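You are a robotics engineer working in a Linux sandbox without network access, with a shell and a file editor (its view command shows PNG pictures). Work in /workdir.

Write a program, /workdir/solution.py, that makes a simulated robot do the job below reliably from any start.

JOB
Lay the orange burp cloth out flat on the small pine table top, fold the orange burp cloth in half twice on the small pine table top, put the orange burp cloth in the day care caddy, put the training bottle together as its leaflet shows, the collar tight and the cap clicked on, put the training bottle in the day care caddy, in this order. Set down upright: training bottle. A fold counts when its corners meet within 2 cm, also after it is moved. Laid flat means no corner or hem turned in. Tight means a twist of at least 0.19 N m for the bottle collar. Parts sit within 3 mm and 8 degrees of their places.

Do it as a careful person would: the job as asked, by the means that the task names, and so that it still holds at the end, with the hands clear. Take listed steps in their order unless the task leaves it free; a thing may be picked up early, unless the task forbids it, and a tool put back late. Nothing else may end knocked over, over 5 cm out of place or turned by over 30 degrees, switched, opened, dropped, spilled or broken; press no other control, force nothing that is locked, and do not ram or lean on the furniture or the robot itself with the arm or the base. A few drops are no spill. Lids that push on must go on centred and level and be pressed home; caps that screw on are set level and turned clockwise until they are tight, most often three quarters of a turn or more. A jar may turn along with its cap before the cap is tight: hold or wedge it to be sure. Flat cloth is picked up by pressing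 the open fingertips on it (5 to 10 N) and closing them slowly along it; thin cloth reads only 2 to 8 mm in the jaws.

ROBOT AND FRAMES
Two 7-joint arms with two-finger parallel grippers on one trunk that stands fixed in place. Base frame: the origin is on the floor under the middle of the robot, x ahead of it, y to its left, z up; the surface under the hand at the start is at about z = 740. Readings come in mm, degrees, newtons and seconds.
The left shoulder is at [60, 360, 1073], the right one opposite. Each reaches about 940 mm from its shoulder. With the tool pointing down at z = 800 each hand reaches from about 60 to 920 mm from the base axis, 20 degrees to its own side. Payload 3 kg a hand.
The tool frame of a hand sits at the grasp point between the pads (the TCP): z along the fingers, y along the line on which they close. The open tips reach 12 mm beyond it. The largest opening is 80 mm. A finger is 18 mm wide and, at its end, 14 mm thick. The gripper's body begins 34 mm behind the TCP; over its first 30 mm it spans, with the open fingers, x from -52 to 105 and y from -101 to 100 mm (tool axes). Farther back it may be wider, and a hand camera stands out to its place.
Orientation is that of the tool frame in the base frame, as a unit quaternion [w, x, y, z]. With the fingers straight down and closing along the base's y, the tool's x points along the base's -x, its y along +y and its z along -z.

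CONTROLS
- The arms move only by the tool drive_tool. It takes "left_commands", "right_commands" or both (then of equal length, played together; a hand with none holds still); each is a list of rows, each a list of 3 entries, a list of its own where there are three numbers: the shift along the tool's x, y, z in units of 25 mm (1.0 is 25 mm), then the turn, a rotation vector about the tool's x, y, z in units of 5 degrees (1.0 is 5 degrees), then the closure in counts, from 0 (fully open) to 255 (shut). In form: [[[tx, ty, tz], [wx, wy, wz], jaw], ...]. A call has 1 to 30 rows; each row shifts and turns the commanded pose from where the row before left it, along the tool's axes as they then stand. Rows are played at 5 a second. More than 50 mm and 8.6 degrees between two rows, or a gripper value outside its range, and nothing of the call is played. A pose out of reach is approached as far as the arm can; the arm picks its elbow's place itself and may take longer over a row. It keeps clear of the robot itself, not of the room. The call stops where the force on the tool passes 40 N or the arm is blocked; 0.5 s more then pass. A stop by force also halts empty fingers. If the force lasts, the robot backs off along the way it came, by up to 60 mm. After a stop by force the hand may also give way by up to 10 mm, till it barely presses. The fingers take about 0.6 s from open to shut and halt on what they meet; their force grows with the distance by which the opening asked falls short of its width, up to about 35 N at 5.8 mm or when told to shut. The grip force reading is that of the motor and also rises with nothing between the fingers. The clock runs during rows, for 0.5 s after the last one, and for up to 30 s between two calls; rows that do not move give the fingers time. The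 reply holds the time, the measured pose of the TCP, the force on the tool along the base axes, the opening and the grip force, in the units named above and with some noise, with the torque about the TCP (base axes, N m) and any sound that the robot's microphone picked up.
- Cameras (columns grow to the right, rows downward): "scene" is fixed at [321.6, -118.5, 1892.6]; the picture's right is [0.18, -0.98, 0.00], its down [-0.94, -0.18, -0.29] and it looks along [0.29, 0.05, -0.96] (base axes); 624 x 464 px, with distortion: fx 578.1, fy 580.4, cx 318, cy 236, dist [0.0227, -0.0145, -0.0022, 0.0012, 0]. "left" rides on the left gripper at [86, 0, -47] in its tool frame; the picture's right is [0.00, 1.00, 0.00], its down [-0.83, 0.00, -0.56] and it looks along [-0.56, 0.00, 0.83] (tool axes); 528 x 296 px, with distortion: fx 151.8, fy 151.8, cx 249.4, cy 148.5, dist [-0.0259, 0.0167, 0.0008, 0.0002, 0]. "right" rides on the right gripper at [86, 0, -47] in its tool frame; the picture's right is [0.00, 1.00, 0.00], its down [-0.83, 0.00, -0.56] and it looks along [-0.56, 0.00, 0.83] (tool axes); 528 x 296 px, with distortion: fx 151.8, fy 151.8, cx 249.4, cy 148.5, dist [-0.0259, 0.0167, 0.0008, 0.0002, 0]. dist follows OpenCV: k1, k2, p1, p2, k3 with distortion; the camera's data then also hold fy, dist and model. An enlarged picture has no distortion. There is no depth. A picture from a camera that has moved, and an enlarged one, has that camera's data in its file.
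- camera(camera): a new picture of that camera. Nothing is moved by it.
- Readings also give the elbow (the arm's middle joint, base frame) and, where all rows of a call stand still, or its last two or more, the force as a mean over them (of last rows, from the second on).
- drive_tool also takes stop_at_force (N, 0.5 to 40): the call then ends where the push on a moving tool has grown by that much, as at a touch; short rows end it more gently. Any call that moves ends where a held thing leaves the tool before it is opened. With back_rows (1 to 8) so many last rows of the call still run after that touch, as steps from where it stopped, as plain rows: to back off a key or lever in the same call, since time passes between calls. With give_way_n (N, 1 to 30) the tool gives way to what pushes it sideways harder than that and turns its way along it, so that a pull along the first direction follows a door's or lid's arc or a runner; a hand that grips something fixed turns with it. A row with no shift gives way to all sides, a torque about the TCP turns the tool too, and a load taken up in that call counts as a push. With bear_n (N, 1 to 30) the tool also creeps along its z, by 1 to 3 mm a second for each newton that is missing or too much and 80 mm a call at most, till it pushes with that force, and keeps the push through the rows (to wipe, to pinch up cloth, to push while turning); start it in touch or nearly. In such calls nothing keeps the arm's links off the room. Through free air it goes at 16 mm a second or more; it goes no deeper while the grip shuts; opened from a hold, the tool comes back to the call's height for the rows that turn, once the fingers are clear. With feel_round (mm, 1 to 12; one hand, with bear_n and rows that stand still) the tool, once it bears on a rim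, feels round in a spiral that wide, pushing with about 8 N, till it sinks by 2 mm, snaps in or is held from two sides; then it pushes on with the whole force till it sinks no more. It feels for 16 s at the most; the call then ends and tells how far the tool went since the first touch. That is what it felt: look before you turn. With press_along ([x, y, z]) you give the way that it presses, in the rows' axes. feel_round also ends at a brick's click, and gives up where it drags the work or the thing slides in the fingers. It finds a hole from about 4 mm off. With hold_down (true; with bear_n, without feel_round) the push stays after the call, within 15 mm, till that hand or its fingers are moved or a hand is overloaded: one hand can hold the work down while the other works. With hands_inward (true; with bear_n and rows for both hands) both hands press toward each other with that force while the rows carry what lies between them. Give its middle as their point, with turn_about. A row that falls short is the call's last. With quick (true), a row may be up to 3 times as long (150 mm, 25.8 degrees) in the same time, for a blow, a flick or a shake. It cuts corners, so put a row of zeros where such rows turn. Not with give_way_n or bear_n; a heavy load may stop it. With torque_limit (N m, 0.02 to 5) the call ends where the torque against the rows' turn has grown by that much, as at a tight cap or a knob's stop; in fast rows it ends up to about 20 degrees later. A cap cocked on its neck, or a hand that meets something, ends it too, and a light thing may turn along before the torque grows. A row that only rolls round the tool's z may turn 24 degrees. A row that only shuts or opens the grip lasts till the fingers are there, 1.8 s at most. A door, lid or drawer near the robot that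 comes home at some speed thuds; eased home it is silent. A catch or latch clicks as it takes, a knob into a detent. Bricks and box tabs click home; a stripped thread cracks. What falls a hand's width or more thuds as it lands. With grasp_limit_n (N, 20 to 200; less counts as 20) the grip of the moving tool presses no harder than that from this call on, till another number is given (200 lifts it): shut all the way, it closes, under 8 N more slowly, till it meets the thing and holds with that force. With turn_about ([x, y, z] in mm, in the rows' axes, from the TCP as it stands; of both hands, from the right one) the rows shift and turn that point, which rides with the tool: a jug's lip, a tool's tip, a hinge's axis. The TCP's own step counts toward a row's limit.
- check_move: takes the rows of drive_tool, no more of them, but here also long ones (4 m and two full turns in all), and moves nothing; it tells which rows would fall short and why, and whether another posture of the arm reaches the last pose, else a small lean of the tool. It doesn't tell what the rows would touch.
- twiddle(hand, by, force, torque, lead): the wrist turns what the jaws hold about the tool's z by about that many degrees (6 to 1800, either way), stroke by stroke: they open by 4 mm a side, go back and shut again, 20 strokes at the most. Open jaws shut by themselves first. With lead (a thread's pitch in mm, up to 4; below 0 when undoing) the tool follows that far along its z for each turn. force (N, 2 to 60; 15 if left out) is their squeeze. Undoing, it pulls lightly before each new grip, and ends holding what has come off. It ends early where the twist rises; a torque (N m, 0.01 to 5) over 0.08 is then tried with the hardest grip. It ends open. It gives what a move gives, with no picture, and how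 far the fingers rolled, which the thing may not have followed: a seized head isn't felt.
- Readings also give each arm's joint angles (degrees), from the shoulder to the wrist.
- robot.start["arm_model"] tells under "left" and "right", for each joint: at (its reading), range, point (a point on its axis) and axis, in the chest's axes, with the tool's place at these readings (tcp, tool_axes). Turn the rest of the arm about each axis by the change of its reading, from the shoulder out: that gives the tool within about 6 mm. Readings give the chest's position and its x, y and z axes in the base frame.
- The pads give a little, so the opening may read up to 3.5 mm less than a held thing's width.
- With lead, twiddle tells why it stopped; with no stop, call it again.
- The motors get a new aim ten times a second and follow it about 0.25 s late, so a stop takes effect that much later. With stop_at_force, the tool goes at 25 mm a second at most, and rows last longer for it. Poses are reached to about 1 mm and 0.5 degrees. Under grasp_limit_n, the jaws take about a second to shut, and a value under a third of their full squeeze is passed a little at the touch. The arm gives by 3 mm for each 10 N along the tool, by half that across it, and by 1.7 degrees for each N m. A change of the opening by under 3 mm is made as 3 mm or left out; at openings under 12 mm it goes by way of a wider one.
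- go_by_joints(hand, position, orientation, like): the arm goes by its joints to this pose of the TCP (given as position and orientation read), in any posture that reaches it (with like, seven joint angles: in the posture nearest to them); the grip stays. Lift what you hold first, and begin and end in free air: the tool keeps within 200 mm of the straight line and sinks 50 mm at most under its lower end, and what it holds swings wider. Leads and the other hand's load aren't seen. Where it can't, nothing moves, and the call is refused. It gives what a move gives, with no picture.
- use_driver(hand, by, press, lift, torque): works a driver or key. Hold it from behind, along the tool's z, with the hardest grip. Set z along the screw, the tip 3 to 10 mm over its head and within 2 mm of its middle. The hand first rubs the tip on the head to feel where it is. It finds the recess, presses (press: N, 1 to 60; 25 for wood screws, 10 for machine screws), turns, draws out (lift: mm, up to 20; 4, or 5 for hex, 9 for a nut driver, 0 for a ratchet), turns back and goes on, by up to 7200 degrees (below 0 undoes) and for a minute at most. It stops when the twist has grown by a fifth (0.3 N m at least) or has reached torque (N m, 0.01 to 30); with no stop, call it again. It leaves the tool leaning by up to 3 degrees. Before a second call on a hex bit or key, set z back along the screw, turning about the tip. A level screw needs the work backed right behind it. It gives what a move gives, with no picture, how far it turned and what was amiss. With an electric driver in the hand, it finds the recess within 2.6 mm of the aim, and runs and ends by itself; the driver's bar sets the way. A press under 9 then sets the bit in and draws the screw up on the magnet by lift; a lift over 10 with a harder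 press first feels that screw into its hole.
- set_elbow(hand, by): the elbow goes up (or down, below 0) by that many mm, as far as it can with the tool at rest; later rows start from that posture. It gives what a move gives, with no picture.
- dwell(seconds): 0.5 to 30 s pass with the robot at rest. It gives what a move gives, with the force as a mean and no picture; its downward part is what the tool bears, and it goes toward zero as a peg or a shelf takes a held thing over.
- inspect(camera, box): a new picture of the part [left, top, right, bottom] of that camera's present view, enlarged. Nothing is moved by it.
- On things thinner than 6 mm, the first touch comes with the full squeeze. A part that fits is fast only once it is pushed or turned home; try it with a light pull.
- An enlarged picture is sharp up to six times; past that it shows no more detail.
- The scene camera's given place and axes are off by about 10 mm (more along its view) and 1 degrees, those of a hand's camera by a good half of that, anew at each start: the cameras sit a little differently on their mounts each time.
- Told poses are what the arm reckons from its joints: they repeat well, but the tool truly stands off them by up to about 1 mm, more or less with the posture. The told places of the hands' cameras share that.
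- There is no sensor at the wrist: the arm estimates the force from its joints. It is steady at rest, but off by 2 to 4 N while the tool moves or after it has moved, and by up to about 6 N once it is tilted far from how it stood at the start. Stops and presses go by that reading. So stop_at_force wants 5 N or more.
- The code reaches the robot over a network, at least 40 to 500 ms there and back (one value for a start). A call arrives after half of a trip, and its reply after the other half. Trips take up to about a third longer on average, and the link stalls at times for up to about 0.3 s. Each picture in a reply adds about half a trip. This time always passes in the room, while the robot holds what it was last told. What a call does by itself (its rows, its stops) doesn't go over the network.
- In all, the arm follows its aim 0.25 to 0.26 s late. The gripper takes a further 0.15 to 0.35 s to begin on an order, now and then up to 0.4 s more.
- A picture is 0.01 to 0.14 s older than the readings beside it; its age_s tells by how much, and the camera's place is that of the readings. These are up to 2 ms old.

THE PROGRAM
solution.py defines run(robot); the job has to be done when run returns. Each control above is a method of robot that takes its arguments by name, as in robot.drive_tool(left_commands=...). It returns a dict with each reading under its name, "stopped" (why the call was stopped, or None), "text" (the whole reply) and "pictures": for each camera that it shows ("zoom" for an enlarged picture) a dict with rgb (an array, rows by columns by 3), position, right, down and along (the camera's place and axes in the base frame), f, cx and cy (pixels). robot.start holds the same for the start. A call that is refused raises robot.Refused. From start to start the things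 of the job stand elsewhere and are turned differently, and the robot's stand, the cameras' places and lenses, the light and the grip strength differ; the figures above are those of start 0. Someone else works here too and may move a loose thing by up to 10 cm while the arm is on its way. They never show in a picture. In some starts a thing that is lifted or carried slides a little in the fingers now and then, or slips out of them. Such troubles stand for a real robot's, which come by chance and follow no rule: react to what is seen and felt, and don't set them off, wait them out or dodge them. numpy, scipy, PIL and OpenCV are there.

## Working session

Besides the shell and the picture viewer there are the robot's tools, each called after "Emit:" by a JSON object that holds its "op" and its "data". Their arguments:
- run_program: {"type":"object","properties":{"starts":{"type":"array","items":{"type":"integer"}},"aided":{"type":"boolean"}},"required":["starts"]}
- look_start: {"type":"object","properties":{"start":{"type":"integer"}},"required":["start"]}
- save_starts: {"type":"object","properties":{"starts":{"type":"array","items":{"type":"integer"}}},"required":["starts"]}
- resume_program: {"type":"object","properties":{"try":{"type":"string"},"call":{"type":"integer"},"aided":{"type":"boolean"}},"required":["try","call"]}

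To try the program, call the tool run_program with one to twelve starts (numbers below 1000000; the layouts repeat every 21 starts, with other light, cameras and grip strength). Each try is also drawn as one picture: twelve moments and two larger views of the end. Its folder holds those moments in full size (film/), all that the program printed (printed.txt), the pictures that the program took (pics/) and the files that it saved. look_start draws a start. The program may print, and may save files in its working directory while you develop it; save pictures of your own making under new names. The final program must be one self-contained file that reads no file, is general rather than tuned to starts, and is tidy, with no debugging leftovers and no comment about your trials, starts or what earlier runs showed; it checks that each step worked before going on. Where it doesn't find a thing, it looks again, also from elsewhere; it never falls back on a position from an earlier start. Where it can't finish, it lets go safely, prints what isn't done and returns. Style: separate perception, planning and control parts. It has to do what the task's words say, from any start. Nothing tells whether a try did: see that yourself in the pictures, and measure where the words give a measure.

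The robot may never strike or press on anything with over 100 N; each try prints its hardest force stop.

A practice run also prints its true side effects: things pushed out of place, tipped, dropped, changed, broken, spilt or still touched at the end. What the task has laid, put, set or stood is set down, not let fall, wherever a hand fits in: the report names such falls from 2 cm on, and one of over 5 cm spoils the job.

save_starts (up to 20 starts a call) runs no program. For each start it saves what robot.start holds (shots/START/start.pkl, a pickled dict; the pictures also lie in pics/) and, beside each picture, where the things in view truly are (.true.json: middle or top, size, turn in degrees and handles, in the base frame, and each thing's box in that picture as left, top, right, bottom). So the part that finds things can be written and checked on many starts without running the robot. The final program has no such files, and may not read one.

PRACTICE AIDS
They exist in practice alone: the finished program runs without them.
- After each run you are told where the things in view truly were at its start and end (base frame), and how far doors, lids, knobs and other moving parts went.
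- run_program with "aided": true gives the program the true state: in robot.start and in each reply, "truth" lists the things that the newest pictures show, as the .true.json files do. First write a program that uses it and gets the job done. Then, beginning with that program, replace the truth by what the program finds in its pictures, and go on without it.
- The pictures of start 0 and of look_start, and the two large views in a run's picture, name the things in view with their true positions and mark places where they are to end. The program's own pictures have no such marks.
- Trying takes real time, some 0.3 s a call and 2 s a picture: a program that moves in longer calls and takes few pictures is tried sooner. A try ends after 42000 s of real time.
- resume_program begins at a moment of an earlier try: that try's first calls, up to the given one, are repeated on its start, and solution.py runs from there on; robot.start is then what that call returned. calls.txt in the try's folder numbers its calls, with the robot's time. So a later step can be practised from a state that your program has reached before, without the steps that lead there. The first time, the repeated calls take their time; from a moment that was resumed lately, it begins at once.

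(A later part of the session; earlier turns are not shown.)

```bash
cd /workdir && cat src/50_planning.py
```

```text
# ======================================================================================
# Planning
# ======================================================================================

UPPER_ARM, FOREARM = 327.0, 393.0
NEAREST, FARTHEST, YAW_RANGE = 225.0, 700.0, 157.0
SAFE_Z, CROSSING_Z, HOVER_Z, ON_CLOTH_Z = 1090.0, 950.0, 850.0, 753.0
CARRY_HEIGHT = 14.0
PITCHES = (0, 7, -7, 14, -14, 20, -20, 27, 34, 41)
REST = {LEFT: pose((400, 380), SAFE_Z, -90), RIGHT: pose((570, -320), SAFE_Z, 90)}


@dataclass(frozen=True)
class Grip:
    """How a part is held: the TCP's height over its base, its width there, and the opening before the hold."""
    height: float
    width: float
    opening: float


GRIPS = {BOTTLE: Grip(92, 41.5, 66), BAND: Grip(23, 64, 80), RING: Grip(13.5, 59, 78), VENT: Grip(27, 22, 42),
         NIPPLE: Grip(35.5, 10.5, 40), COLLAR: Grip(22, 52.5, 72), CAP: Grip(28, 46, 66), WHOLE: Grip(124, 51, 72)}
FALLEN_GRIPS = {**GRIPS, BAND: Grip(9, 64, 80), VENT: Grip(11, 41, 60), NIPPLE: Grip(3, 41, 60),
                COLLAR: Grip(10, 52.5, 72), CAP: Grip(8, 51, 70)}
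WRIST_BOX = np.array([[(-145, -145, -260), (145, 145, -150)]], float)


def wrist_from_shoulder(hand, hand_pose):
    along = tool_axes(hand_pose)[:, 2]
    flange = hand_pose[:3] - 207 * along - SHOULDER[hand]
    return flange - 88 * unit(flange - (flange @ along) * along)


def stretch(hand, hand_pose):
    return np.linalg.norm(wrist_from_shoulder(hand, hand_pose))


def keeps_wrist_bent(hand, hand_pose):
    """Whether the tool stays well off the forearm's line, where the wrist would flip over."""
    wrist = wrist_from_shoulder(hand, hand_pose)
    length = np.linalg.norm(wrist)
    at_wrist = np.arccos(min((FOREARM ** 2 + length ** 2 - UPPER_ARM ** 2) / (2 * FOREARM * length), 1.0))
    outward, aside = turned(hand_pose[4:], -bearing(hand_pose[:2] - SHOULDER[hand][:2]))
    bend = 78 - np.degrees(at_wrist - np.arcsin(wrist[2] / length)) + outward
    return bend > 4 or abs(aside) > max(20.0, -outward)


def in_reach(hand, *poses, nearest=NEAREST):
    return all(nearest <= stretch(hand, p) <= FARTHEST and abs(p[3] - middle_yaw(hand, p)) <= YAW_RANGE + 0.1
               for p in poses)


def is_easy(hand, hand_pose):
    return in_reach(hand, hand_pose) and keeps_wrist_bent(hand, hand_pose)


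def within_yaw_range(hand, hand_pose):
    middle = middle_yaw(hand, hand_pose)
    return pose(hand_pose, hand_pose[2], np.clip(hand_pose[3], middle - YAW_RANGE, middle + YAW_RANGE), hand_pose[4:])


def plan_lookout(hand, camera_xy, distance, yaw, tilt):
    """The pose for a view from straight over camera_xy, or of the same spot from as near as the arm reaches."""
    outward = unit(np.asarray(camera_xy) - SHOULDER[hand][:2])
    for offset in np.outer(sorted(range(-400, 300, 10), key=abs), outward):
        squint = np.degrees(np.arctan(offset @ heading(yaw) / distance))
        goal = within_yaw_range(hand, camera_over([*(camera_xy + offset), TABLE_Z], distance, yaw, tilt + squint))
        if NEAREST <= stretch(hand, goal) <= FARTHEST - 10:
            return goal
    raise Trouble("a place on the table is out of the cameras' reach")


def between(start, goal, step=25.0, turn=10.0):
    """Poses along the straight way from start to goal, without start."""
    change = goal - start
    count = int(np.ceil(max(np.linalg.norm(change[:3]) / step, (abs(change[3]) + np.hypot(*change[4:])) / turn, 1)))
    return [start + change * i / count for i in range(1, count + 1)]


def track_along(way, step=25.0, turn=10.0):
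    return [way[0], *(p for a, b in zip(way, way[1:]) for p in between(a, b, step, turn))]


def hand_boxes(opening, load=None):
    """The hand, and the part that it holds, as boxes in the tool's axes: (low corner, high corner)."""
    half = opening / 2
    boxes = [((-9, -half - 14, -12), (9, half + 14, TIP)), ((-11, -half - 34, -34), (11, half + 34, -12)),
             ((-32, -101, -100), (32, 101, -34)), ((-52, -45, -100), (110, 45, -34)), ((-60, -60, -300), (60, 60, -100))]
    if load:
        boxes.append(((-load.span, -load.span, GRIPS[load].height - load.height),
                      (load.span, load.span, GRIPS[load].height)))
    return np.array(boxes, float)


def clearance(points, poses, boxes):
    """The least distance between the obstacle points and the hand's boxes at any of the poses."""
    least = np.inf
    for hand_pose in poses:
        near = points[np.linalg.norm(points[:, :2] - hand_pose[:2], axis=1) < 220 + 2 * np.hypot(*hand_pose[4:])]
        local = ((near - hand_pose[:3]) @ tool_axes(hand_pose))[:, None]
        gaps = np.maximum(np.maximum(boxes[:, 0] - local, local - boxes[:, 1]), 0)
        least = min(least, np.linalg.norm(gaps, axis=2).min(initial=np.inf))
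    return least


def is_over_table(hand_pose, boxes):
    up = tool_axes(hand_pose)[2]
    return hand_pose[2] + (boxes * up).min(1).sum(1).min() > TABLE_Z + 2


def first_clear(hand, ways, points, boxes):
    """The first of the ways, each a list of poses, that is within reach and clear of the obstacle points, or None."""
    for way in ways:
        if in_reach(hand, *way, nearest=190.0) and clearance(points, track_along(way), boxes) > 4:
            return way
    return None


@dataclass
class Scene:
    """Where things are: places holds the parts that stand on the table, fitted those that are on the bottle."""
    table: Box
    caddy: Box
    leaflet: Box
    places: dict
    fitted: tuple = ()
    handles: float = 0.0
    cloth_on_table: bool = True

    @property
    def stack_top(self):
        return max([TABLE_Z + BOTTLE.height] + [SEAT_Z[part] + part.height for part in self.fitted if part is not RING])

    def marks(self, part):
        """The parts, with their base heights, by which a thing that stands on the table is best seen."""
        on_it = self.fitted if part in (BOTTLE, WHOLE) else ()
        return [(mark, SEAT_Z[mark]) for mark in (BAND, RING) if mark in on_it] or [(part, TABLE_Z)]

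    def ring_z(self, part):
        """The height of the handle ring if it is, or is on, that part."""
        return dict(self.marks(part)).get(RING)

    @property
    def front(self):
        return self.table.low[0]

    @property
    def parts_area(self):
        """The corners of the part of the table on which the bottle's parts are looked for."""
        return self.table.low + [0, 250], self.table.high + [-60, 10]

    def could_stand(self, part, xy):
        """Rules out places where the leaflet would be taken for the bottle, or the collar for the cap."""
        free = self.leaflet.distance(xy) > 10
        if part is CAP and COLLAR in self.places:
            free &= np.linalg.norm(xy - self.places[COLLAR], axis=-1) > 18
        return free

    def obstacles(self, without=()):
        """Points on everything that a hand could run into."""
        line = np.linspace(-1, 1, 23)
        rim = np.concatenate([self.caddy.point(a, b) for a, b in ((line, 1), (line, -1), (1, line), (-1, line))])
        layers = [(rim, CADDY_RIM_Z), (rim, TABLE_Z + 30)]
        layers += [(self.leaflet.point(depth, line), TABLE_Z + LEAFLET_HEIGHT * (1 - abs(depth)))
                   for depth in np.linspace(-1, 0.4, 15)]
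        next_door = np.c_[self.table.centre[0] + line * TABLE_SIZE[0] / 2, np.full(len(line), self.table.high[1])]
        layers += [(next_door + [0, aside], TABLE_Z + 36) for aside in (35, 70, 105)]
        layers += [(next_door[14:] + [0, 125], TABLE_Z + height) for height in range(60, 280, 40)]
        circle = heading(np.arange(0.0, 360.0, 20.0)).T
        for part, place in self.places.items():
            if part in without:
                continue
            layers += [(place + radius * circle, TABLE_Z + height) for radius, height in part.profile]
            if part in (BOTTLE, WHOLE):
                layers += [(place + 30 * circle, z) for z in np.linspace(TABLE_Z + 20, self.stack_top, 6)]
            if self.ring_z(part):
                layers += [(place + np.outer([-radius, radius], heading(self.handles)), self.ring_z(part) + height)
                           for radius, height in ((42, 6), (55, 16), (58, 34))]
        return np.concatenate([np.c_[xy, np.full(len(xy), z)] for xy, z in layers])


def drawn_in(hand, hand_pose):
    """The pose, shifted level toward the shoulder as far as it lies beyond the arm's reach."""
    inward = unit(SHOULDER[hand][:2] - hand_pose[:2])
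    for _ in range(3):
        hand_pose = shifted(hand_pose, *(max(0.0, stretch(hand, hand_pose) - FARTHEST) * inward))
    return hand_pose


def plan_route(scene, hand, start, goal, boxes, without=()):
    """Waypoints up or down, across and on to goal: as low as is clear, if need be by the lane before the leaflet."""
    points, clear_x = scene.obstacles(without), scene.leaflet.low[0] - 130
    low, high = sorted((start[2], goal[2]))
    usual, top = np.clip(CROSSING_Z, low, high), max(high, SAFE_Z)
    for z in [*np.arange(usual, top, 20.0), top]:
        first, last = (drawn_in(hand, pose(p, z, p[3], p[4:])) for p in (start, goal))
        detour = [shifted(p, dx=min(0.0, clear_x - p[0])) for p in (first, last)]
        for way in ([first, last], [first, *detour, last]):
            if clearance(points, track_along(way)[1:], boxes) > 10:
                return [*way, goal]
    return [first, last, goal]


def plan_low_carry(scene, hand, start, goal, boxes, load):
    """Waypoints that keep a held part just over the bare table as far as they can, so that a slip does little harm."""
    points, end = scene.obstacles([load]), pose(goal, start[2], goal[3], goal[4:])
    aside = heading(bearing(end - start) + 90.0)
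    options = [(3 * np.linalg.norm((end - start)[:2]) - 50, [])]

    def is_clear(p):
        return (in_reach(hand, p) and scene.table.distance(p[:2]) < -10
                and clearance(points, [shifted(p, dz=-CARRY_HEIGHT)], boxes) > 8)

    for share, offset in product((0.5, 0.2, 0.8), range(-160, 161, 40)):
        corner = shifted(start + share * (end - start), *(offset * aside))
        first_leg = between(start, corner, 15.0)
        track = list(takewhile(is_clear, first_leg + between(corner, end, 15.0)))
        if track:
            way = [corner] * bool(offset and len(track) > len(first_leg)) + track[-1:]
            options.append((3 * np.linalg.norm((end - track[-1])[:2]) + 0.5 * abs(offset), way))
    return min(options, key=lambda option: option[0])[1]


def gripping(place, z, yaw, pitch):
    """A pose whose wrist leans about the jaw axis only, so that an upright part stays upright at any yaw."""
    return pose(place, z, yaw, pitch * heading(yaw))


def plan_grasp(scene, hand, part, place, near_yaw, pitches=PITCHES, handles=None):
    """The pose in which to take a part from place, or to leave it there, and its clearance; None if out of reach."""
    points, boxes = scene.obstacles([part]), hand_boxes(GRIPS[part].opening)
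    z, options = TABLE_Z + GRIPS[part].height, []
    for pitch in pitches:
        for yaw in middle_yaw(hand, place) + np.arange(-150.0, 151.0, 10.0):
            grasp = gripping(place, z + 0.15 * abs(pitch), yaw, pitch)
            askew = 0.0 if handles is None else abs(wrap(yaw - handles, period=180.0))
            if askew <= 35 and in_reach(hand, grasp, shifted(grasp, dz=100)):
                room = clearance(points, [grasp, shifted(grasp, dz=40)], boxes)
                cost = -min(room, 8) * 3 - min(room, 25) + abs(pitch) + 0.02 * abs(yaw - near_yaw) + 0.1 * askew
                options.append((cost, grasp, room))
        if options and pitch == 0 and min(options, key=lambda option: option[0])[2] > 8:
            break
    return min(options, key=lambda option: option[0])[1:] if options else None


def backed_off(hand_pose, distance):
    return shifted(hand_pose, *(-distance * tool_axes(hand_pose)[:, 2]))


def plan_rolls(hand, part, lie, boxes):
    """Grips across a fallen part's axis, each with the pitch and height at which it then stands nearly upright."""
    waist = (GRIPS if lie.tilt < 30 else FALLEN_GRIPS)[part].height
    hold, body = lie.on_axis(waist), lie.circles(part).reshape(-1, 3)
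    heights = {left: Lie.resting(part, np.zeros(2), left, 0.0).on_axis(waist)[2] for left in range(0, 125, 5)}
    bearings, rolls = [lie.toward] if lie.tilt % 180 else range(0, 180, 30), []
    for toward, side, pitch in product(bearings, (1, -1), range(-70, 71, 5)):
        grip = backed_off(gripping(hold, hold[2], wrap(toward + 90 - 90 * side, middle_yaw(hand, hold)), pitch), 4.0)
        if is_easy(hand, grip) and is_over_table(grip, boxes) and clearance(body, [grip], boxes[2:]) > 3:
            options = [(2 * left + drop, pitch - side * (lie.tilt - left), z + drop)
                       for (left, z), drop in product(heights.items(), (1, 7, 13)) if left <= lie.tilt]
            for cost, last, z in sorted(options):
                if is_over_table(backed_off(gripping(hold, z, 0.0, last), 4.0), boxes):
                    rolls.append((cost + 0.2 * max(abs(pitch), abs(last)), grip, last, z))
                    break
    return [roll[1:] for roll in sorted(rolls, key=lambda roll: roll[0])]


def plan_standing_up(scene, hand, part, lie):
    """Ways, best first, that take a fallen part, roll the wrist over in the air and let the part down on its foot."""
    points, boxes = scene.obstacles([part]), np.vstack([hand_boxes(FALLEN_GRIPS[part].opening), WRIST_BOX])
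    places, room = free_places(scene, part)
    places = places[np.argsort(0.1 * np.linalg.norm(places - lie.foot[:2], axis=1) - np.minimum(room, 50))[:400:20]]
    for grip, pitch, z in plan_rolls(hand, part, lie, boxes):
        top = 20 + max(grip[2], TABLE_Z + np.linalg.norm(lie.circles(part) - grip[:3], axis=2).max())
        lifted = pose(grip, top, grip[3], grip[4:])
        taking = [pose(grip, CROSSING_Z, grip[3]), backed_off(grip, 70.0), grip, lifted]
        if first_clear(hand, [taking], points, boxes):
            releases = (backed_off(gripping(place, z, grip[3] + turn, pitch), 4.0)
                        for place in places for turn in sorted(range(-300, 301, 30), key=abs))
            ways = ([lifted, pose(lifted, top, grip[3]), pose(p, top, p[3]), pose(p, top, p[3], p[4:]), p,
                     backed_off(p, 70.0)] for p in releases if is_easy(hand, p))
            if leaving := first_clear(hand, ways, points, boxes):
                yield taking + leaving[1:]


def plan_flat_cloth(scene):
    """Where the cloth is to lie flat: square to the table, between the caddy, the leaflet and the front edge."""
    x = min(max(540.0, scene.front + 170), scene.leaflet.low[0] - CLOTH_SIZE[0] / 2 - 50)
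    return Box(np.array([x, scene.caddy.high[1] + 42 + CLOTH_SIZE[1] / 2]), CLOTH_SIZE)


def cloth_zone_gap(scene, part, places):
    """How far a part at these places stays clear of all that the cloth and the hands sweep while folding."""
    flat = plan_flat_cloth(scene)
    low, high = np.array([scene.front - 100, flat.low[1]]), flat.high + 14
    gap = Box((low + high) / 2, high - low).distance(places)
    if part is not BOTTLE:
        return gap - part.span - 4
    camera_lane = Box(np.array([flat.centre[0] + 20, flat.high[1]]), np.array([250.0, 190.0]))
    return np.minimum(gap - 85, camera_lane.distance(places) - part.span - 8)


def free_places(scene, part):
    """Places on the left half of the table, off the cloth's zone, with the room that a part would have there."""
    grid = Grid(scene.table.low + [45, 420], scene.table.high - [100, 35], 10.0)
    places = grid.xy.reshape(-1, 2)
    room = scene.leaflet.distance(places) - 110
    for other, place in scene.places.items():
        if other is not part:
            gap = other.span + part.span + 30 * (other is BOTTLE)
            room = np.minimum(room, np.linalg.norm(places - place, axis=1) - gap)
    distance = np.linalg.norm(places - SHOULDER[LEFT][:2], axis=1)
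    usable = (distance > 315) & (distance < 760)
    if scene.cloth_on_table:
        usable &= cloth_zone_gap(scene, part, places) > 5
    return places[usable], room[usable]


def plan_parking(scene, part):
    """A free place for a part, near to where it stands."""
    places, room = free_places(scene, part)
    way = np.linalg.norm(places - scene.places[part], axis=1)
    best = np.argmax(np.minimum(room, 40) - 0.04 * way)
    if room[best] < 5:
        raise Trouble(f"there is no room to set the {part.name} aside")
    return places[best]


def plan_bench(scene):
    """Where the bottle is put together: clear of everything and within easy reach of both hands."""
    places, room = free_places(scene, BOTTLE)
    wanted = np.array([max(scene.front + 110, 460.0), 0.0])
    return places[np.argmax(np.minimum(room, 70) - 0.2 * np.linalg.norm(places - wanted, axis=1))]


def plan_corner_pull(scene, hand, cloth, flat, index):
    """Where a hand's shut fingertips press on a corner and where they slide it; None if there is no room for that."""
    side = 1 if hand == LEFT else -1
    ends = [(c[index], unit(c[(index + 2) % 4] - c[index])) for c in (cloth.corners, flat.corners)]
    aside, back = np.array([0.0, -side]), unit(SHOULDER[hand][:2] - cloth.corners[index])
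    leans = [np.zeros(2)] + [angle * way for angle in (8, 16, 22) for way in (aside, back, unit(aside + back))]
    choices = sorted(product(range(28, 70, 4), leans, (90, 45, 135, 0, -45)),
                     key=lambda choice: 2 * choice[0] + np.linalg.norm(choice[1]) + 20 * (choice[2] < 0))
    ways = ([pose(corner + inset * inward, ON_CLOTH_Z + 0.15 * np.linalg.norm(lean), -side * yaw, lean)
             for corner, inward in ends] for inset, lean, yaw in choices)
    return first_clear(hand, ways, scene.obstacles(), hand_boxes(0.0))


def plan_spreading(scene, cloth, flat):
    """The next pull, hand -> way, on the diagonal that needs it most; by one hand if there is no room for two."""
    misses = np.linalg.norm(cloth.corners - flat.corners, axis=1)
    for right, left in sorted(((0, 2), (1, 3)), key=lambda pair: (
            np.linalg.norm(cloth.corners[pair[0]] - cloth.corners[pair[1]]) - misses[[*pair]].max())):
        ways = {hand: way for hand, index in ((LEFT, left), (RIGHT, right))
                if (way := plan_corner_pull(scene, hand, cloth, flat, index))}
        wrists = [way[0][:3] - 200 * tool_axes(way[0])[:, 2] for way in ways.values()]
        if len(ways) == 2 and np.linalg.norm(wrists[0] - wrists[1]) > 270:
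            return ways
        for hand, (start, goal) in ways.items():
            if (goal - start)[:2] @ unit(start[:2] - cloth.corners.mean(0)) > 25:
                return {hand: [start, goal]}
    raise Trouble("there is no room for the hands at the cloth's corners")


def plan_first_fold(scene, cloth):
    """For each hand, the pinch on the cloth's middle line, then the way that lays both halves down together."""
    middles = {RIGHT: cloth.corners[:2].mean(0), LEFT: cloth.corners[2:].mean(0)}
    across = unit(middles[LEFT] - middles[RIGHT])
    along, points, ways = turned(across, -90.0), scene.obstacles(), {}
    stations = ((0, 0), (0, 135), (-130, 135), (-130, 118), (-80, 98), (30, 30), (70, 11), (100, 19))
    for hand, outward in ((LEFT, across), (RIGHT, -across)):
        options = ([pose(middles[hand] + (ahead - 3) * along - inset * outward, ON_CLOTH_Z + 0.15 * lean + up,
                         bearing(-outward), -lean * outward) for ahead, up in stations]
                   for inset in (16, 24, 32) for lean in (0, 8, 16, 22))
        ways[hand] = first_clear(hand, options, points, hand_boxes(48.0))
        if ways[hand] is None:
            raise Trouble(f"there is no room for the {hand} hand at the cloth")
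    return ways


def scooping(tip, roll, opening=0.0):
    """The pose, jaws along x and wrist leaning back by roll, that has the near finger's inner tip at tip."""
    result = pose(tip, tip[2], 90.0, (-roll, 0.0))
    result[:3] += tool_axes(result) @ [0.0, -opening / 2, -TIP]
    return result


def plan_scoop(front, y, roll):
    """Places for the near fingertip: down before the table, in under the overhanging hems, up onto the top."""
    depth = FULL_OPENING * np.sin(np.radians(roll)) - 5
    stations = ((-39, 80), (-39, 0), (-35, -0.55 * depth), (-23, -0.83 * depth), (-7, -depth), (-4, -5), (0, 4),
                (7.5, 5))
    return [np.array([front + ahead, y, TABLE_Z + up]) for ahead, up in stations]


def plan_edge_place(scene):
    """The y at which the cloth is scooped off the front edge: clear of the caddy and not too near the shoulder."""
    for y in np.arange(max(scene.caddy.high[1] + 135, -110.0), 0.0, 10.0):
        if stretch(RIGHT, scooping(plan_scoop(scene.front, y - 15, 25.0)[0], 25.0, FULL_OPENING)) > 215:
            break
    return y


def plan_second_fold(held, goal):
    """The way on which the scooped hems roll over from the fingertips' place held to goal."""
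    return [scooping(held + [15, 0, 31], 10), scooping(held + [60, 0, 52], -8), scooping(held + [130, 0, 52], -15),
            scooping(goal + [-50, 0, 23], 0), scooping(goal, 0)]


def plan_laying_in(caddy, hanging):
    """The way that lays the cloth, which hangs that far from the fingertips, along the far half of the caddy."""
    first = CADDY_SIZE[0] / 2 - CADDY_WALL - 30
    last = first - hanging - 15
    stations = ((first, 254), (first, hanging + 8), (first - 25, hanging - 15), (last + 20, 46), (last, 14),
                (last - 40, 14))
    return [pose(caddy.centre + turned([along, 16.0], caddy.yaw), CADDY_FLOOR_Z + up + TIP, 90 + caddy.yaw)
            for along, up in stations]


def plan_standing_in(caddy, cloth):
    """The pose in which the right hand leaves the bottle in the caddy, between its near wall and the cloth."""
    wall = CADDY_WALL - CADDY_SIZE[0] / 2
    hems = turned(cloth.outline - caddy.centre, -caddy.yaw)[:, 0].min()
    place = caddy.centre + turned([np.clip((wall + hems) / 2, wall + 44, wall + 62), 0.0], caddy.yaw)
    for pitch in (0, 7, 14, 20):
        release = gripping(place, CADDY_FLOOR_Z + GRIPS[WHOLE].height + 0.15 * pitch, 0.0, pitch)
        if in_reach(RIGHT, release, shifted(release, dz=100)):
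            break
    return release
```

```bash
cd /workdir && cat src/60_station.py src/70_cloth.py
```

```text
# ======================================================================================
# The job: looking around and moving about
# ======================================================================================

class Station:
    """The robot at its table, with what it knows of the scene."""

    def __init__(self, robot):
        self.arms = Arms(robot)
        self.eyes = Eyes(robot, self.arms)
        self.scene = None
        self.load = {LEFT: None, RIGHT: None}

    def travel(self, hand, goal, opening=None):
        """Takes a hand to goal past everything on the table; slowly if it carries a part."""
        load, start = self.load[hand], self.arms.pose(hand)
        step = 14.0 if load else 40.0
        boxes = hand_boxes(max(self.arms.opening(hand), opening or 0.0), load)
        route = []
        if load and start[2] < TABLE_Z + GRIPS[load].height + 2 * CARRY_HEIGHT:
            route = plan_low_carry(self.scene, hand, start, goal, boxes, load)
        route += plan_route(self.scene, hand, [start, *route][-1], goal, boxes, [load])
        if opening is not None:
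            self.arms.asked_opening[hand] = opening
        for waypoint in route[:-1]:
            if not self.arms.is_at({hand: waypoint}, 3.0):
                if hand == RIGHT:
                    self.arms.straighten(RIGHT)
                self.arms.move(hand, waypoint, step=step)
        if hand == RIGHT:
            self.arms.straighten(RIGHT)
        self.arms.move(hand, goal, step=step)

    def rest(self, *hands):
        for hand in hands:
            if np.linalg.norm(self.arms.pose(hand) - REST[hand]) > 10:
                self.travel(hand, REST[hand])

    def look_down(self, hand, camera_xy, distance, yaw, tilt, *window):
        self.travel(hand, plan_lookout(hand, camera_xy, distance, yaw, tilt), FULL_OPENING)
        return self.eyes.look(hand, *window)

    def calibrate(self):
        """Learns both hand cameras; returns the views taken for that."""
        hands, pictures = {LEFT: 210.0, RIGHT: -190.0}, {LEFT: [], RIGHT: []}
        self.arms.move_together({hand: pose(self.arms.pose(hand), SAFE_Z) for hand in hands})
        for yaw, tilt in ((0, 22), (-55, 22), (0, 0), (55, 22)):
            self.arms.move_together({hand: camera_over([470.0, y, TABLE_Z], 390.0, yaw, tilt)
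                                     for hand, y in hands.items()}, rest=1)
            for hand in hands:
                pictures[hand].append(self.eyes.picture(hand))
        return [view for hand in hands for view in self.eyes.calibrate(hand, pictures[hand])]

    def survey(self):
        views = self.calibrate()
        self.arms.move(LEFT, REST[LEFT])
        table = self.search("table", find_table, views, [(540, -100), (400, 0)], 390.0, 15.0)
        x, y = max(table.low[0] + 130, 440.0), table.centre[1]
        leaflet = self.search("leaflet", lambda seen: find_leaflet(seen[-1:], table), [],
                              [(x, y), (x + 60, y + 60), (x, y - 80)], 390.0, 0.0)
        self.scene = Scene(table, Box(table.centre, np.zeros(2)), leaflet, {})
        self.locate_caddy()
        self.rest(RIGHT)
        self.locate_parts(PARTS)

    def search(self, name, finder, views, lookouts, distance, tilt):
        """Runs finder on the views at hand, then with more that the right hand takes from high up."""
        for lookout in [None] * bool(views) + lookouts:
            if lookout is not None:
                self.arms.try_move({RIGHT: [camera_over([*lookout, TABLE_Z], distance, 0.0, tilt)]}, rest=1)
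                views = views + [self.eyes.look(RIGHT)]
            found = finder(views)
            if found is not None:
                return found
        raise Trouble(f"the {name} was not found")

    def locate_caddy(self):
        table = self.scene.table
        for along, across in ((200, 170), (140, 260), (260, 240)):
            view = self.look_down(RIGHT, np.maximum(table.low + [along, across], [480, -420]), 390.0, 0.0, 22.0)
            caddy = find_caddy([view], table)
            if caddy is not None:
                self.scene.caddy = caddy
                return
        raise Trouble("the caddy was not found")

    def look_into_caddy(self):
        """The cloth as it lies in the caddy."""
        caddy = self.scene.caddy
        for along in (0.3, 0.0, 0.5):
            view = self.look_down(RIGHT, caddy.point(along, 0), 300.0, 90.0, 22.0, caddy.centre, CADDY_SIZE / 2 + 10)
            cloth = find_cloth(view, caddy.centre, CADDY_SIZE / 2 + 10, {}, CADDY_FLOOR_Z + 6)
            if cloth is not None and caddy.distance(cloth.outline).max() < 0:
                return cloth
        raise Trouble("the cloth does not lie in the caddy")

    def scan_table(self):
        """Views of the table's left part from the left hand's camera, from other sides each time."""
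        table = self.scene.table
        for lookouts in (((170, -170), (340, -170)), ((120, -20), (400, -40)), ((150, -400), (300, -380))):
            yield [self.look_down(LEFT, (table.low[0] + along, table.high[1] + across), 400.0, -90.0, 20.0,
                                  (table.low[0] + along, table.high[1] + across + 5), np.array([280, 240]))
                   for along, across in lookouts]

    def locate_parts(self, parts):
        """Finds upright parts on the table."""
        missing = list(parts)
        for views in self.scan_table():
            missing = [part for part in missing if not self.note_part(views, part, *self.scene.parts_area, 0.3)]
            if not missing:
                return
        raise Trouble(f"the {missing[0].name} was not found standing on the table")

    def find_fallen(self, part):
        """Looks for a part that is not where it was: how it lies, or None once it is noted as standing."""
        scene, marks = self.scene, self.scene.marks(part)
        grid = Grid(*scene.parts_area, 4.0)
        allowed = partial(scene.could_stand, part)
        preference = allowed(grid.xy) / (500 + np.linalg.norm(grid.xy - scene.places[part], axis=2))
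        for views in self.scan_table():
            near = find_patch(views, marks, grid, preference)
            views = [self.look_down(LEFT, near + aside, 330.0, -90.0, 20.0, near, 70.0, (TABLE_Z, TABLE_Z + part.height))
                     for aside in ([0, 0], [-140, 0], [-20, 140])]
            if self.note_part(views, part, near - 60, near + 61, 0.55):
                return None
            lie, match = find_lie(views, part, marks, near, allowed)
            if match > 0.2 and (lie.tilt > 5 or lie.foot[2] > TABLE_Z + 10):
                return lie
            if self.note_part(views, part, near - 60, near + 61, 0.3):
                return None
            preference[np.linalg.norm(grid.xy - near, axis=2) < 50] = 0
        raise Trouble(f"the {part.name} was not found on the table")

    def note_part(self, views, part, low, high, least):
        """Notes where a part stands if the views show it well enough between these corners; returns whether they do."""
        scene, marks = self.scene, self.scene.marks(part)
        place, score = find_upright(views, marks, low, high, allowed=partial(scene.could_stand, part))
        against_white = part is BOTTLE and place[1] > scene.table.high[1] - 50
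        if score < (0.6 * least if against_white or marks[0][0] is not part else least):
            return False
        scene.places[part] = place
        if scene.ring_z(part):
            scene.handles = find_handles(views, place, scene.ring_z(part))
        return True

    def sight(self, hand, part):
        """Looks from where the hand is at the place of a part; returns whether it stands there, and notes just where."""
        place = self.scene.places[part]
        view = self.eyes.look(hand, place, 62.0, (TABLE_Z, TABLE_Z + part.height))
        return self.note_part([view], part, place - 20, place + 21, 0.3)

    def touch_down(self, hand, lowest, force=5.0, step=1.5):
        """Lowers a hand till it touches something or its TCP is at lowest; returns whether it touched."""
        here = self.arms.pose(hand)
        goal = pose(here, lowest, here[3], here[4:])
        return self.arms.try_move({hand: [goal]}, step=step, stop_at_force=force) is not None

    def lift(self, hands, by, step=30.0):
        """Takes the push off slowly, then goes straight up."""
        poses = {hand: self.arms.pose(hand) for hand in hands}
        self.arms.try_move({hand: [shifted(p, dz=10)] for hand, p in poses.items()}, step=5.0)
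        self.arms.try_move({hand: [shifted(p, dz=by)] for hand, p in poses.items()}, step=step)

    def let_go(self):
        """Sets down whatever the hands hold and takes them clear."""
        for hand in (LEFT, RIGHT):
            with suppress(Trouble):
                if self.arms.asked_opening[hand] == 0 and self.arms.opening(hand) > 0.6:
                    self.touch_down(hand, TABLE_Z + TIP + 5, force=6.0, step=5.0)
                    self.arms.set_opening([hand], min(self.arms.opening(hand) + 20, FULL_OPENING))
            with suppress(Trouble):
                self.load[hand] = None
                self.lift([hand], max(10.0, 980.0 - self.arms.pose(hand)[2]))
                if self.scene:
                    self.rest(hand)


# ======================================================================================
# The job: the cloth
# ======================================================================================

STRIP_SIZE = CLOTH_SIZE * [0.5, 1.0]
FOLDED_SIZE = CLOTH_SIZE / 2
STRIP_OVERHANG, STACK_OVERHANG = 14.0, 19.5


class ClothWork:
    """Spreads the cloth, folds it twice and lays it into the caddy."""

    def __init__(self, station):
        self.station, self.arms, self.eyes, self.scene = station, station.arms, station.eyes, station.scene
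        self.cloth = None

    # ---------------------------------------------------------------- looking at it and sliding it

    def look(self, expected=None, yaw=0.0, distance=340.0):
        """Measures the cloth from above: close up where it is expected, else from high over the table."""
        table, places = self.scene.table, self.scene.places
        self.station.rest(LEFT)
        if expected is not None:
            half = (expected.high - expected.low) / 2 + 45
            view = self.station.look_down(RIGHT, expected.centre, distance, yaw, 22.0, expected.centre, half)
            self.cloth = find_cloth(view, expected.centre, half, places)
            if self.cloth is not None:
                return self.cloth
        x, y = max(self.scene.front + 230, 500.0), table.centre[1]
        for lookout in ((x, y), (x - 100, y), (x + 80, y), (x, y - 150), (x, y + 150)):
            view = self.station.look_down(RIGHT, lookout, 440.0, 0.0, 20.0)
            rough = find_cloth(view, table.centre, TABLE_SIZE / 2 + [80, 0], places)
            if rough is not None:
                centre, half = rough.box.centre, (rough.box.high - rough.box.low) / 2 + 25
                self.cloth = find_cloth(self.eyes.look(RIGHT, centre, half), centre, half, places) or rough
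                return self.cloth
        raise Trouble("the cloth was not found")

    def press(self, starts, opening):
        """Sets the fingertips on the cloth, unless a last look shows that it has moved; returns whether it did."""
        for hand in (RIGHT, LEFT):
            if hand in starts:
                self.station.travel(hand, pose(starts[hand], HOVER_Z, starts[hand][3], starts[hand][4:]), opening)
            else:
                self.station.rest(hand)
        if any(cloth_has_moved(self.eyes.look(hand), self.cloth, start[:2]) for hand, start in starts.items()):
            return False
        self.arms.move_together({hand: shifted(start, dz=36) for hand, start in starts.items()}, step=25.0)
        self.arms.try_move({hand: [shifted(start, dz=12)] for hand, start in starts.items()}, step=8.0)
        for hand in starts:
            self.station.touch_down(hand, ON_CLOTH_Z - 15)
        return True

    def slide(self, ways, opening, step):
        """Presses on the cloth at the first pose of each way and slides it through the others; returns whether it did."""
        if not self.press({hand: way[0] for hand, way in ways.items()}, opening):
            return False
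        self.arms.hold(ways, 2, bear_n=5)
        for leg in list(zip(*ways.values()))[1:]:
            goals = {hand: [pose(p, self.arms.pose(hand)[2], p[3], p[4:])] for hand, p in zip(ways, leg)}
            self.arms.try_move(goals, step=step, turn=4.0, bear_n=5)
        self.station.lift(ways, HOVER_Z - ON_CLOTH_Z)
        return True

    # ---------------------------------------------------------------- spreading it

    def lies_flat(self, least_area):
        corners = self.cloth.corners
        sides = np.linalg.norm(np.roll(corners, -1, axis=0) - corners, axis=1)
        diagonals = np.linalg.norm(corners[:2] - corners[2:], axis=1)
        return (self.cloth.area > least_area * CLOTH_SIZE.prod() and np.abs(sides - np.tile(CLOTH_SIZE, 2)).max() < 8
                and diagonals.min() > np.linalg.norm(CLOTH_SIZE) - 8)

    def lay_flat(self):
        """Pulls opposite corners apart, one diagonal at a time, till the cloth lies flat where it is to be folded."""
        flat = plan_flat_cloth(self.scene)
        self.look()
        for pulls in range(9):
            misses = np.linalg.norm(self.cloth.corners - flat.corners, axis=1)
            if self.lies_flat(0.968 if pulls < 3 else 0.95) and misses.max() < 25 and self.cloth.box.low[1] > flat.low[1] - 9:
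                return
            self.slide(plan_spreading(self.scene, self.cloth, flat), 0.0, 6.0)
            self.look(flat, distance=380.0)
        raise Trouble("the cloth did not come to lie flat")

    # ---------------------------------------------------------------- folding it

    def pinch(self, hands, opening):
        """Closes the fingertips along the cloth that they press on; returns whether all hands hold some of it."""
        self.arms.hold(hands, 3, bear_n=11, grasp_limit_n=200)
        for _ in range(4):
            widths = [*np.arange(opening - 8, 1, -8.0), 0.0, 0.0, 0.0, 0.0]
            self.arms.drive({hand: [((0, 0, 0), (0, 0, 0), width) for width in widths] for hand in hands}, bear_n=11)
            opening = max(self.arms.opening(hand) for hand in hands)
            if opening < 4:
                break
        return all(0.6 < self.arms.opening(hand) < 9 for hand in hands)

    def pinched_evenly(self, hand, slack):
        """Whether the two halves reach equally far from the pinch, with no pleat in either."""
        near, far = find_halves(self.eyes.look(hand), self.arms.pose(hand), self.cloth.box.yaw)
        return near + far > 229 - slack and abs(far - near - 6) < 8 + slack

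    def fold_once(self):
        """Lifts the cloth by its middle line and lays the two hanging halves down on each other."""
        for slack in (0.0, 0.0, 1.5, 3.0, 4.5, 6.0):
            ways = plan_first_fold(self.scene, self.cloth)
            if self.press({hand: way[0] for hand, way in ways.items()}, 48.0):
                if self.pinch(ways, 48.0) and all(self.pinched_evenly(hand, slack) for hand in ways):
                    break
                self.arms.set_opening(ways, 64.0, rows=3, bear_n=5)
                self.station.lift(ways, HOVER_Z - ON_CLOTH_Z)
            self.lay_flat()
        else:
            raise Trouble("the cloth could not be pinched up evenly")
        self.arms.try_move({hand: [shifted(way[0], dz=10)] for hand, way in ways.items()}, step=5.0)
        for leg in range(1, len(ways[RIGHT]) - 1):
            self.arms.try_move({hand: [way[leg]] for hand, way in ways.items()}, step=14.0)
        self.arms.set_opening(ways, 14.0)
        self.arms.try_move({hand: way[-1:] for hand, way in ways.items()}, step=6.0)
        self.station.lift(ways, 130.0)
        self.check_fold(self.look(Box(self.cloth.box.centre + [10, 0], STRIP_SIZE)), STRIP_SIZE)

    @staticmethod
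    def check_fold(cloth, size):
        if (np.abs(np.sort(cloth.box.size) - size) > np.maximum(0.085 * size, 20)).any() or cloth.area < 0.85 * size.prod():
            raise Trouble("the corners of the fold do not meet")

    def turn_to_edge(self, turn, wanted):
        """Turns the cloth by about that angle so that it lies lengthways, its hems as far as wanted over the edge."""
        half, caddy_side = self.cloth.box.size.max() / 2, self.scene.caddy.high[1]
        y = plan_edge_place(self.scene)
        pivot = np.array([self.scene.front + max(half, 150.0), max(y, caddy_side + half + 30)])
        for slack in np.arange(2.0, 6.1, 0.5):
            box = self.cloth.box
            turn = wrap(-box.yaw - (0.0 if box.size[0] > box.size[1] else 90.0), turn, 180.0)
            twist = turn + np.clip(0.7 * turn, -4, 4)
            goal = np.array([self.scene.front - wanted + box.size.max() / 2, y])
            if abs(turn) >= 20:
                way, step = [(pivot, 0.1 * twist), (pivot, twist), (goal, twist)], 8.0
            else:
                overhang = self.measure_overhang()
                if max(abs(turn), abs(overhang - wanted)) < slack and abs(box.centre[1] - y) < 20:
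                    return overhang
                goal[0] = box.centre[0] + overhang - wanted
                way, step = [(goal, twist if abs(turn) > 2 else 0.0)], 3.0
            if self.slide({RIGHT: [pose(xy, ON_CLOTH_Z, yaw) for xy, yaw in [(box.centre, 0.0), *way]]}, 78.0, step):
                turn = 0.0
            self.look(Box(goal, np.sort(box.size)[::-1]), 90.0, 280.0)
        raise Trouble("the cloth could not be brought to the table's edge")

    def measure_overhang(self):
        """How far the hems stand out over the front edge, seen from straight above it."""
        box = self.cloth.box
        edge = np.array([self.scene.front, box.centre[1]])
        view = self.station.look_down(RIGHT, np.maximum(edge, [270, -999]), 230.0, 90.0, 22.0, edge, np.array([60, 135]))
        self.scene.table.centre[0] += find_front_edge(view, self.scene.table, edge[1]) - self.scene.front
        return find_hem(view, np.array([self.scene.front + 60, edge[1]]), 180.0, 100.0) - 60

    def scoop(self, x, y):
        """Grips the hems over the edge at x from below and above; returns where the fingertips are, or None."""
        for roll in (25.0, 22.0, 19.0, 16.0):
            tips = plan_scoop(x, y, roll)
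            way = [scooping(tip, roll, FULL_OPENING) for tip in tips]
            self.station.travel(RIGHT, way[0], FULL_OPENING)
            if self.arms.can_follow(RIGHT, [shifted(p, dx=-4) for p in way]):
                break
        else:
            raise Trouble("the table's front edge is out of reach")
        self.arms.move(RIGHT, way[1], step=20.0)
        if self.arms.try_move({RIGHT: way[2:]}, step=7.0, stop_at_force=12.0) is None:
            widths = list(np.linspace(FULL_OPENING, 0, 9)[1:])
            self.arms.follow({RIGHT: [scooping(tips[-1], roll, w) for w in [FULL_OPENING] * 2 + widths]},
                             widths + [0.0, 0.0], grasp_limit_n=200)
            if 1.0 < self.arms.opening(RIGHT) < 9.0:
                return tips[-1]
            self.arms.set_opening([RIGHT], max(30.0, self.arms.opening(RIGHT)))
        here = self.arms.pose(RIGHT)
        self.arms.try_move({RIGHT: [shifted(here, dx=-6), shifted(here, dx=min(-6.0, way[0][0] - here[0]), dz=15),
                                    way[0]]}, step=10.0)
        return None

    def scoop_at_edge(self, turn, wanted, corner, aside):
        """Turns the hems to the edge and grips them that far left of a corner; returns the tips and the overhang."""
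        for margin in (0.0, 2.0, 3.0):
            overhang = self.turn_to_edge(turn, wanted)
            held = self.scoop(self.scene.front - margin, self.cloth.corners[corner, 1] + aside)
            if held is not None:
                return held, overhang
            turn = 0.0
            self.look(self.cloth.box, 90.0, 280.0)
        raise Trouble("the cloth's hems could not be gripped")

    def fold_again(self):
        """Takes one end of the strip and rolls it over onto the other end."""
        held, overhang = self.scoop_at_edge(90.0, STRIP_OVERHANG, 0, 56.0)
        far_corner = self.cloth.corners[1]
        goal = np.array([far_corner[0] - overhang - 11, far_corner[1] + 53, TABLE_Z + 16])
        self.arms.try_move({RIGHT: plan_second_fold(held, goal)}, step=16.0, turn=7.0)
        self.arms.set_opening([RIGHT], 50.0, rows=2)
        self.arms.try_move({RIGHT: [shifted(self.arms.pose(RIGHT), dx=48)]}, step=7.0)
        self.station.lift([RIGHT], 100.0)
        self.check_fold(self.look(Box(far_corner + [-93, 68], FOLDED_SIZE[::-1]), 90.0, 280.0), FOLDED_SIZE)

    def fold(self):
        self.fold_once()
        self.fold_again()

    # ---------------------------------------------------------------- packing it

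    def pack(self):
        """Takes the folded cloth by all its hems, so that they stay together, and lays it into the caddy."""
        self.station.locate_caddy()
        held, overhang = self.scoop_at_edge(180.0, STACK_OVERHANG, 3, -52.0)
        up = [scooping(held + [ahead, 0, rise], roll)
              for ahead, rise, roll in ((10, 50, 10), (60, 120, 0), (130, 175, 0), (150, 250, 0))]
        self.arms.try_move({RIGHT: up}, step=16.0)
        way = plan_laying_in(self.scene.caddy, FOLDED_SIZE[1] - overhang - 7.5)
        self.arms.straighten(RIGHT)
        self.arms.move(RIGHT, way[0], step=25.0)
        self.arms.straighten(RIGHT)
        self.arms.try_move({RIGHT: way[1:-1]}, step=12.0)
        self.arms.set_opening([RIGHT], 44.0)
        self.arms.try_move({RIGHT: way[-1:]}, step=7.0)
        self.station.lift([RIGHT], 150.0)
        self.check_fold(self.station.look_into_caddy(), FOLDED_SIZE)
        self.scene.cloth_on_table = False
```

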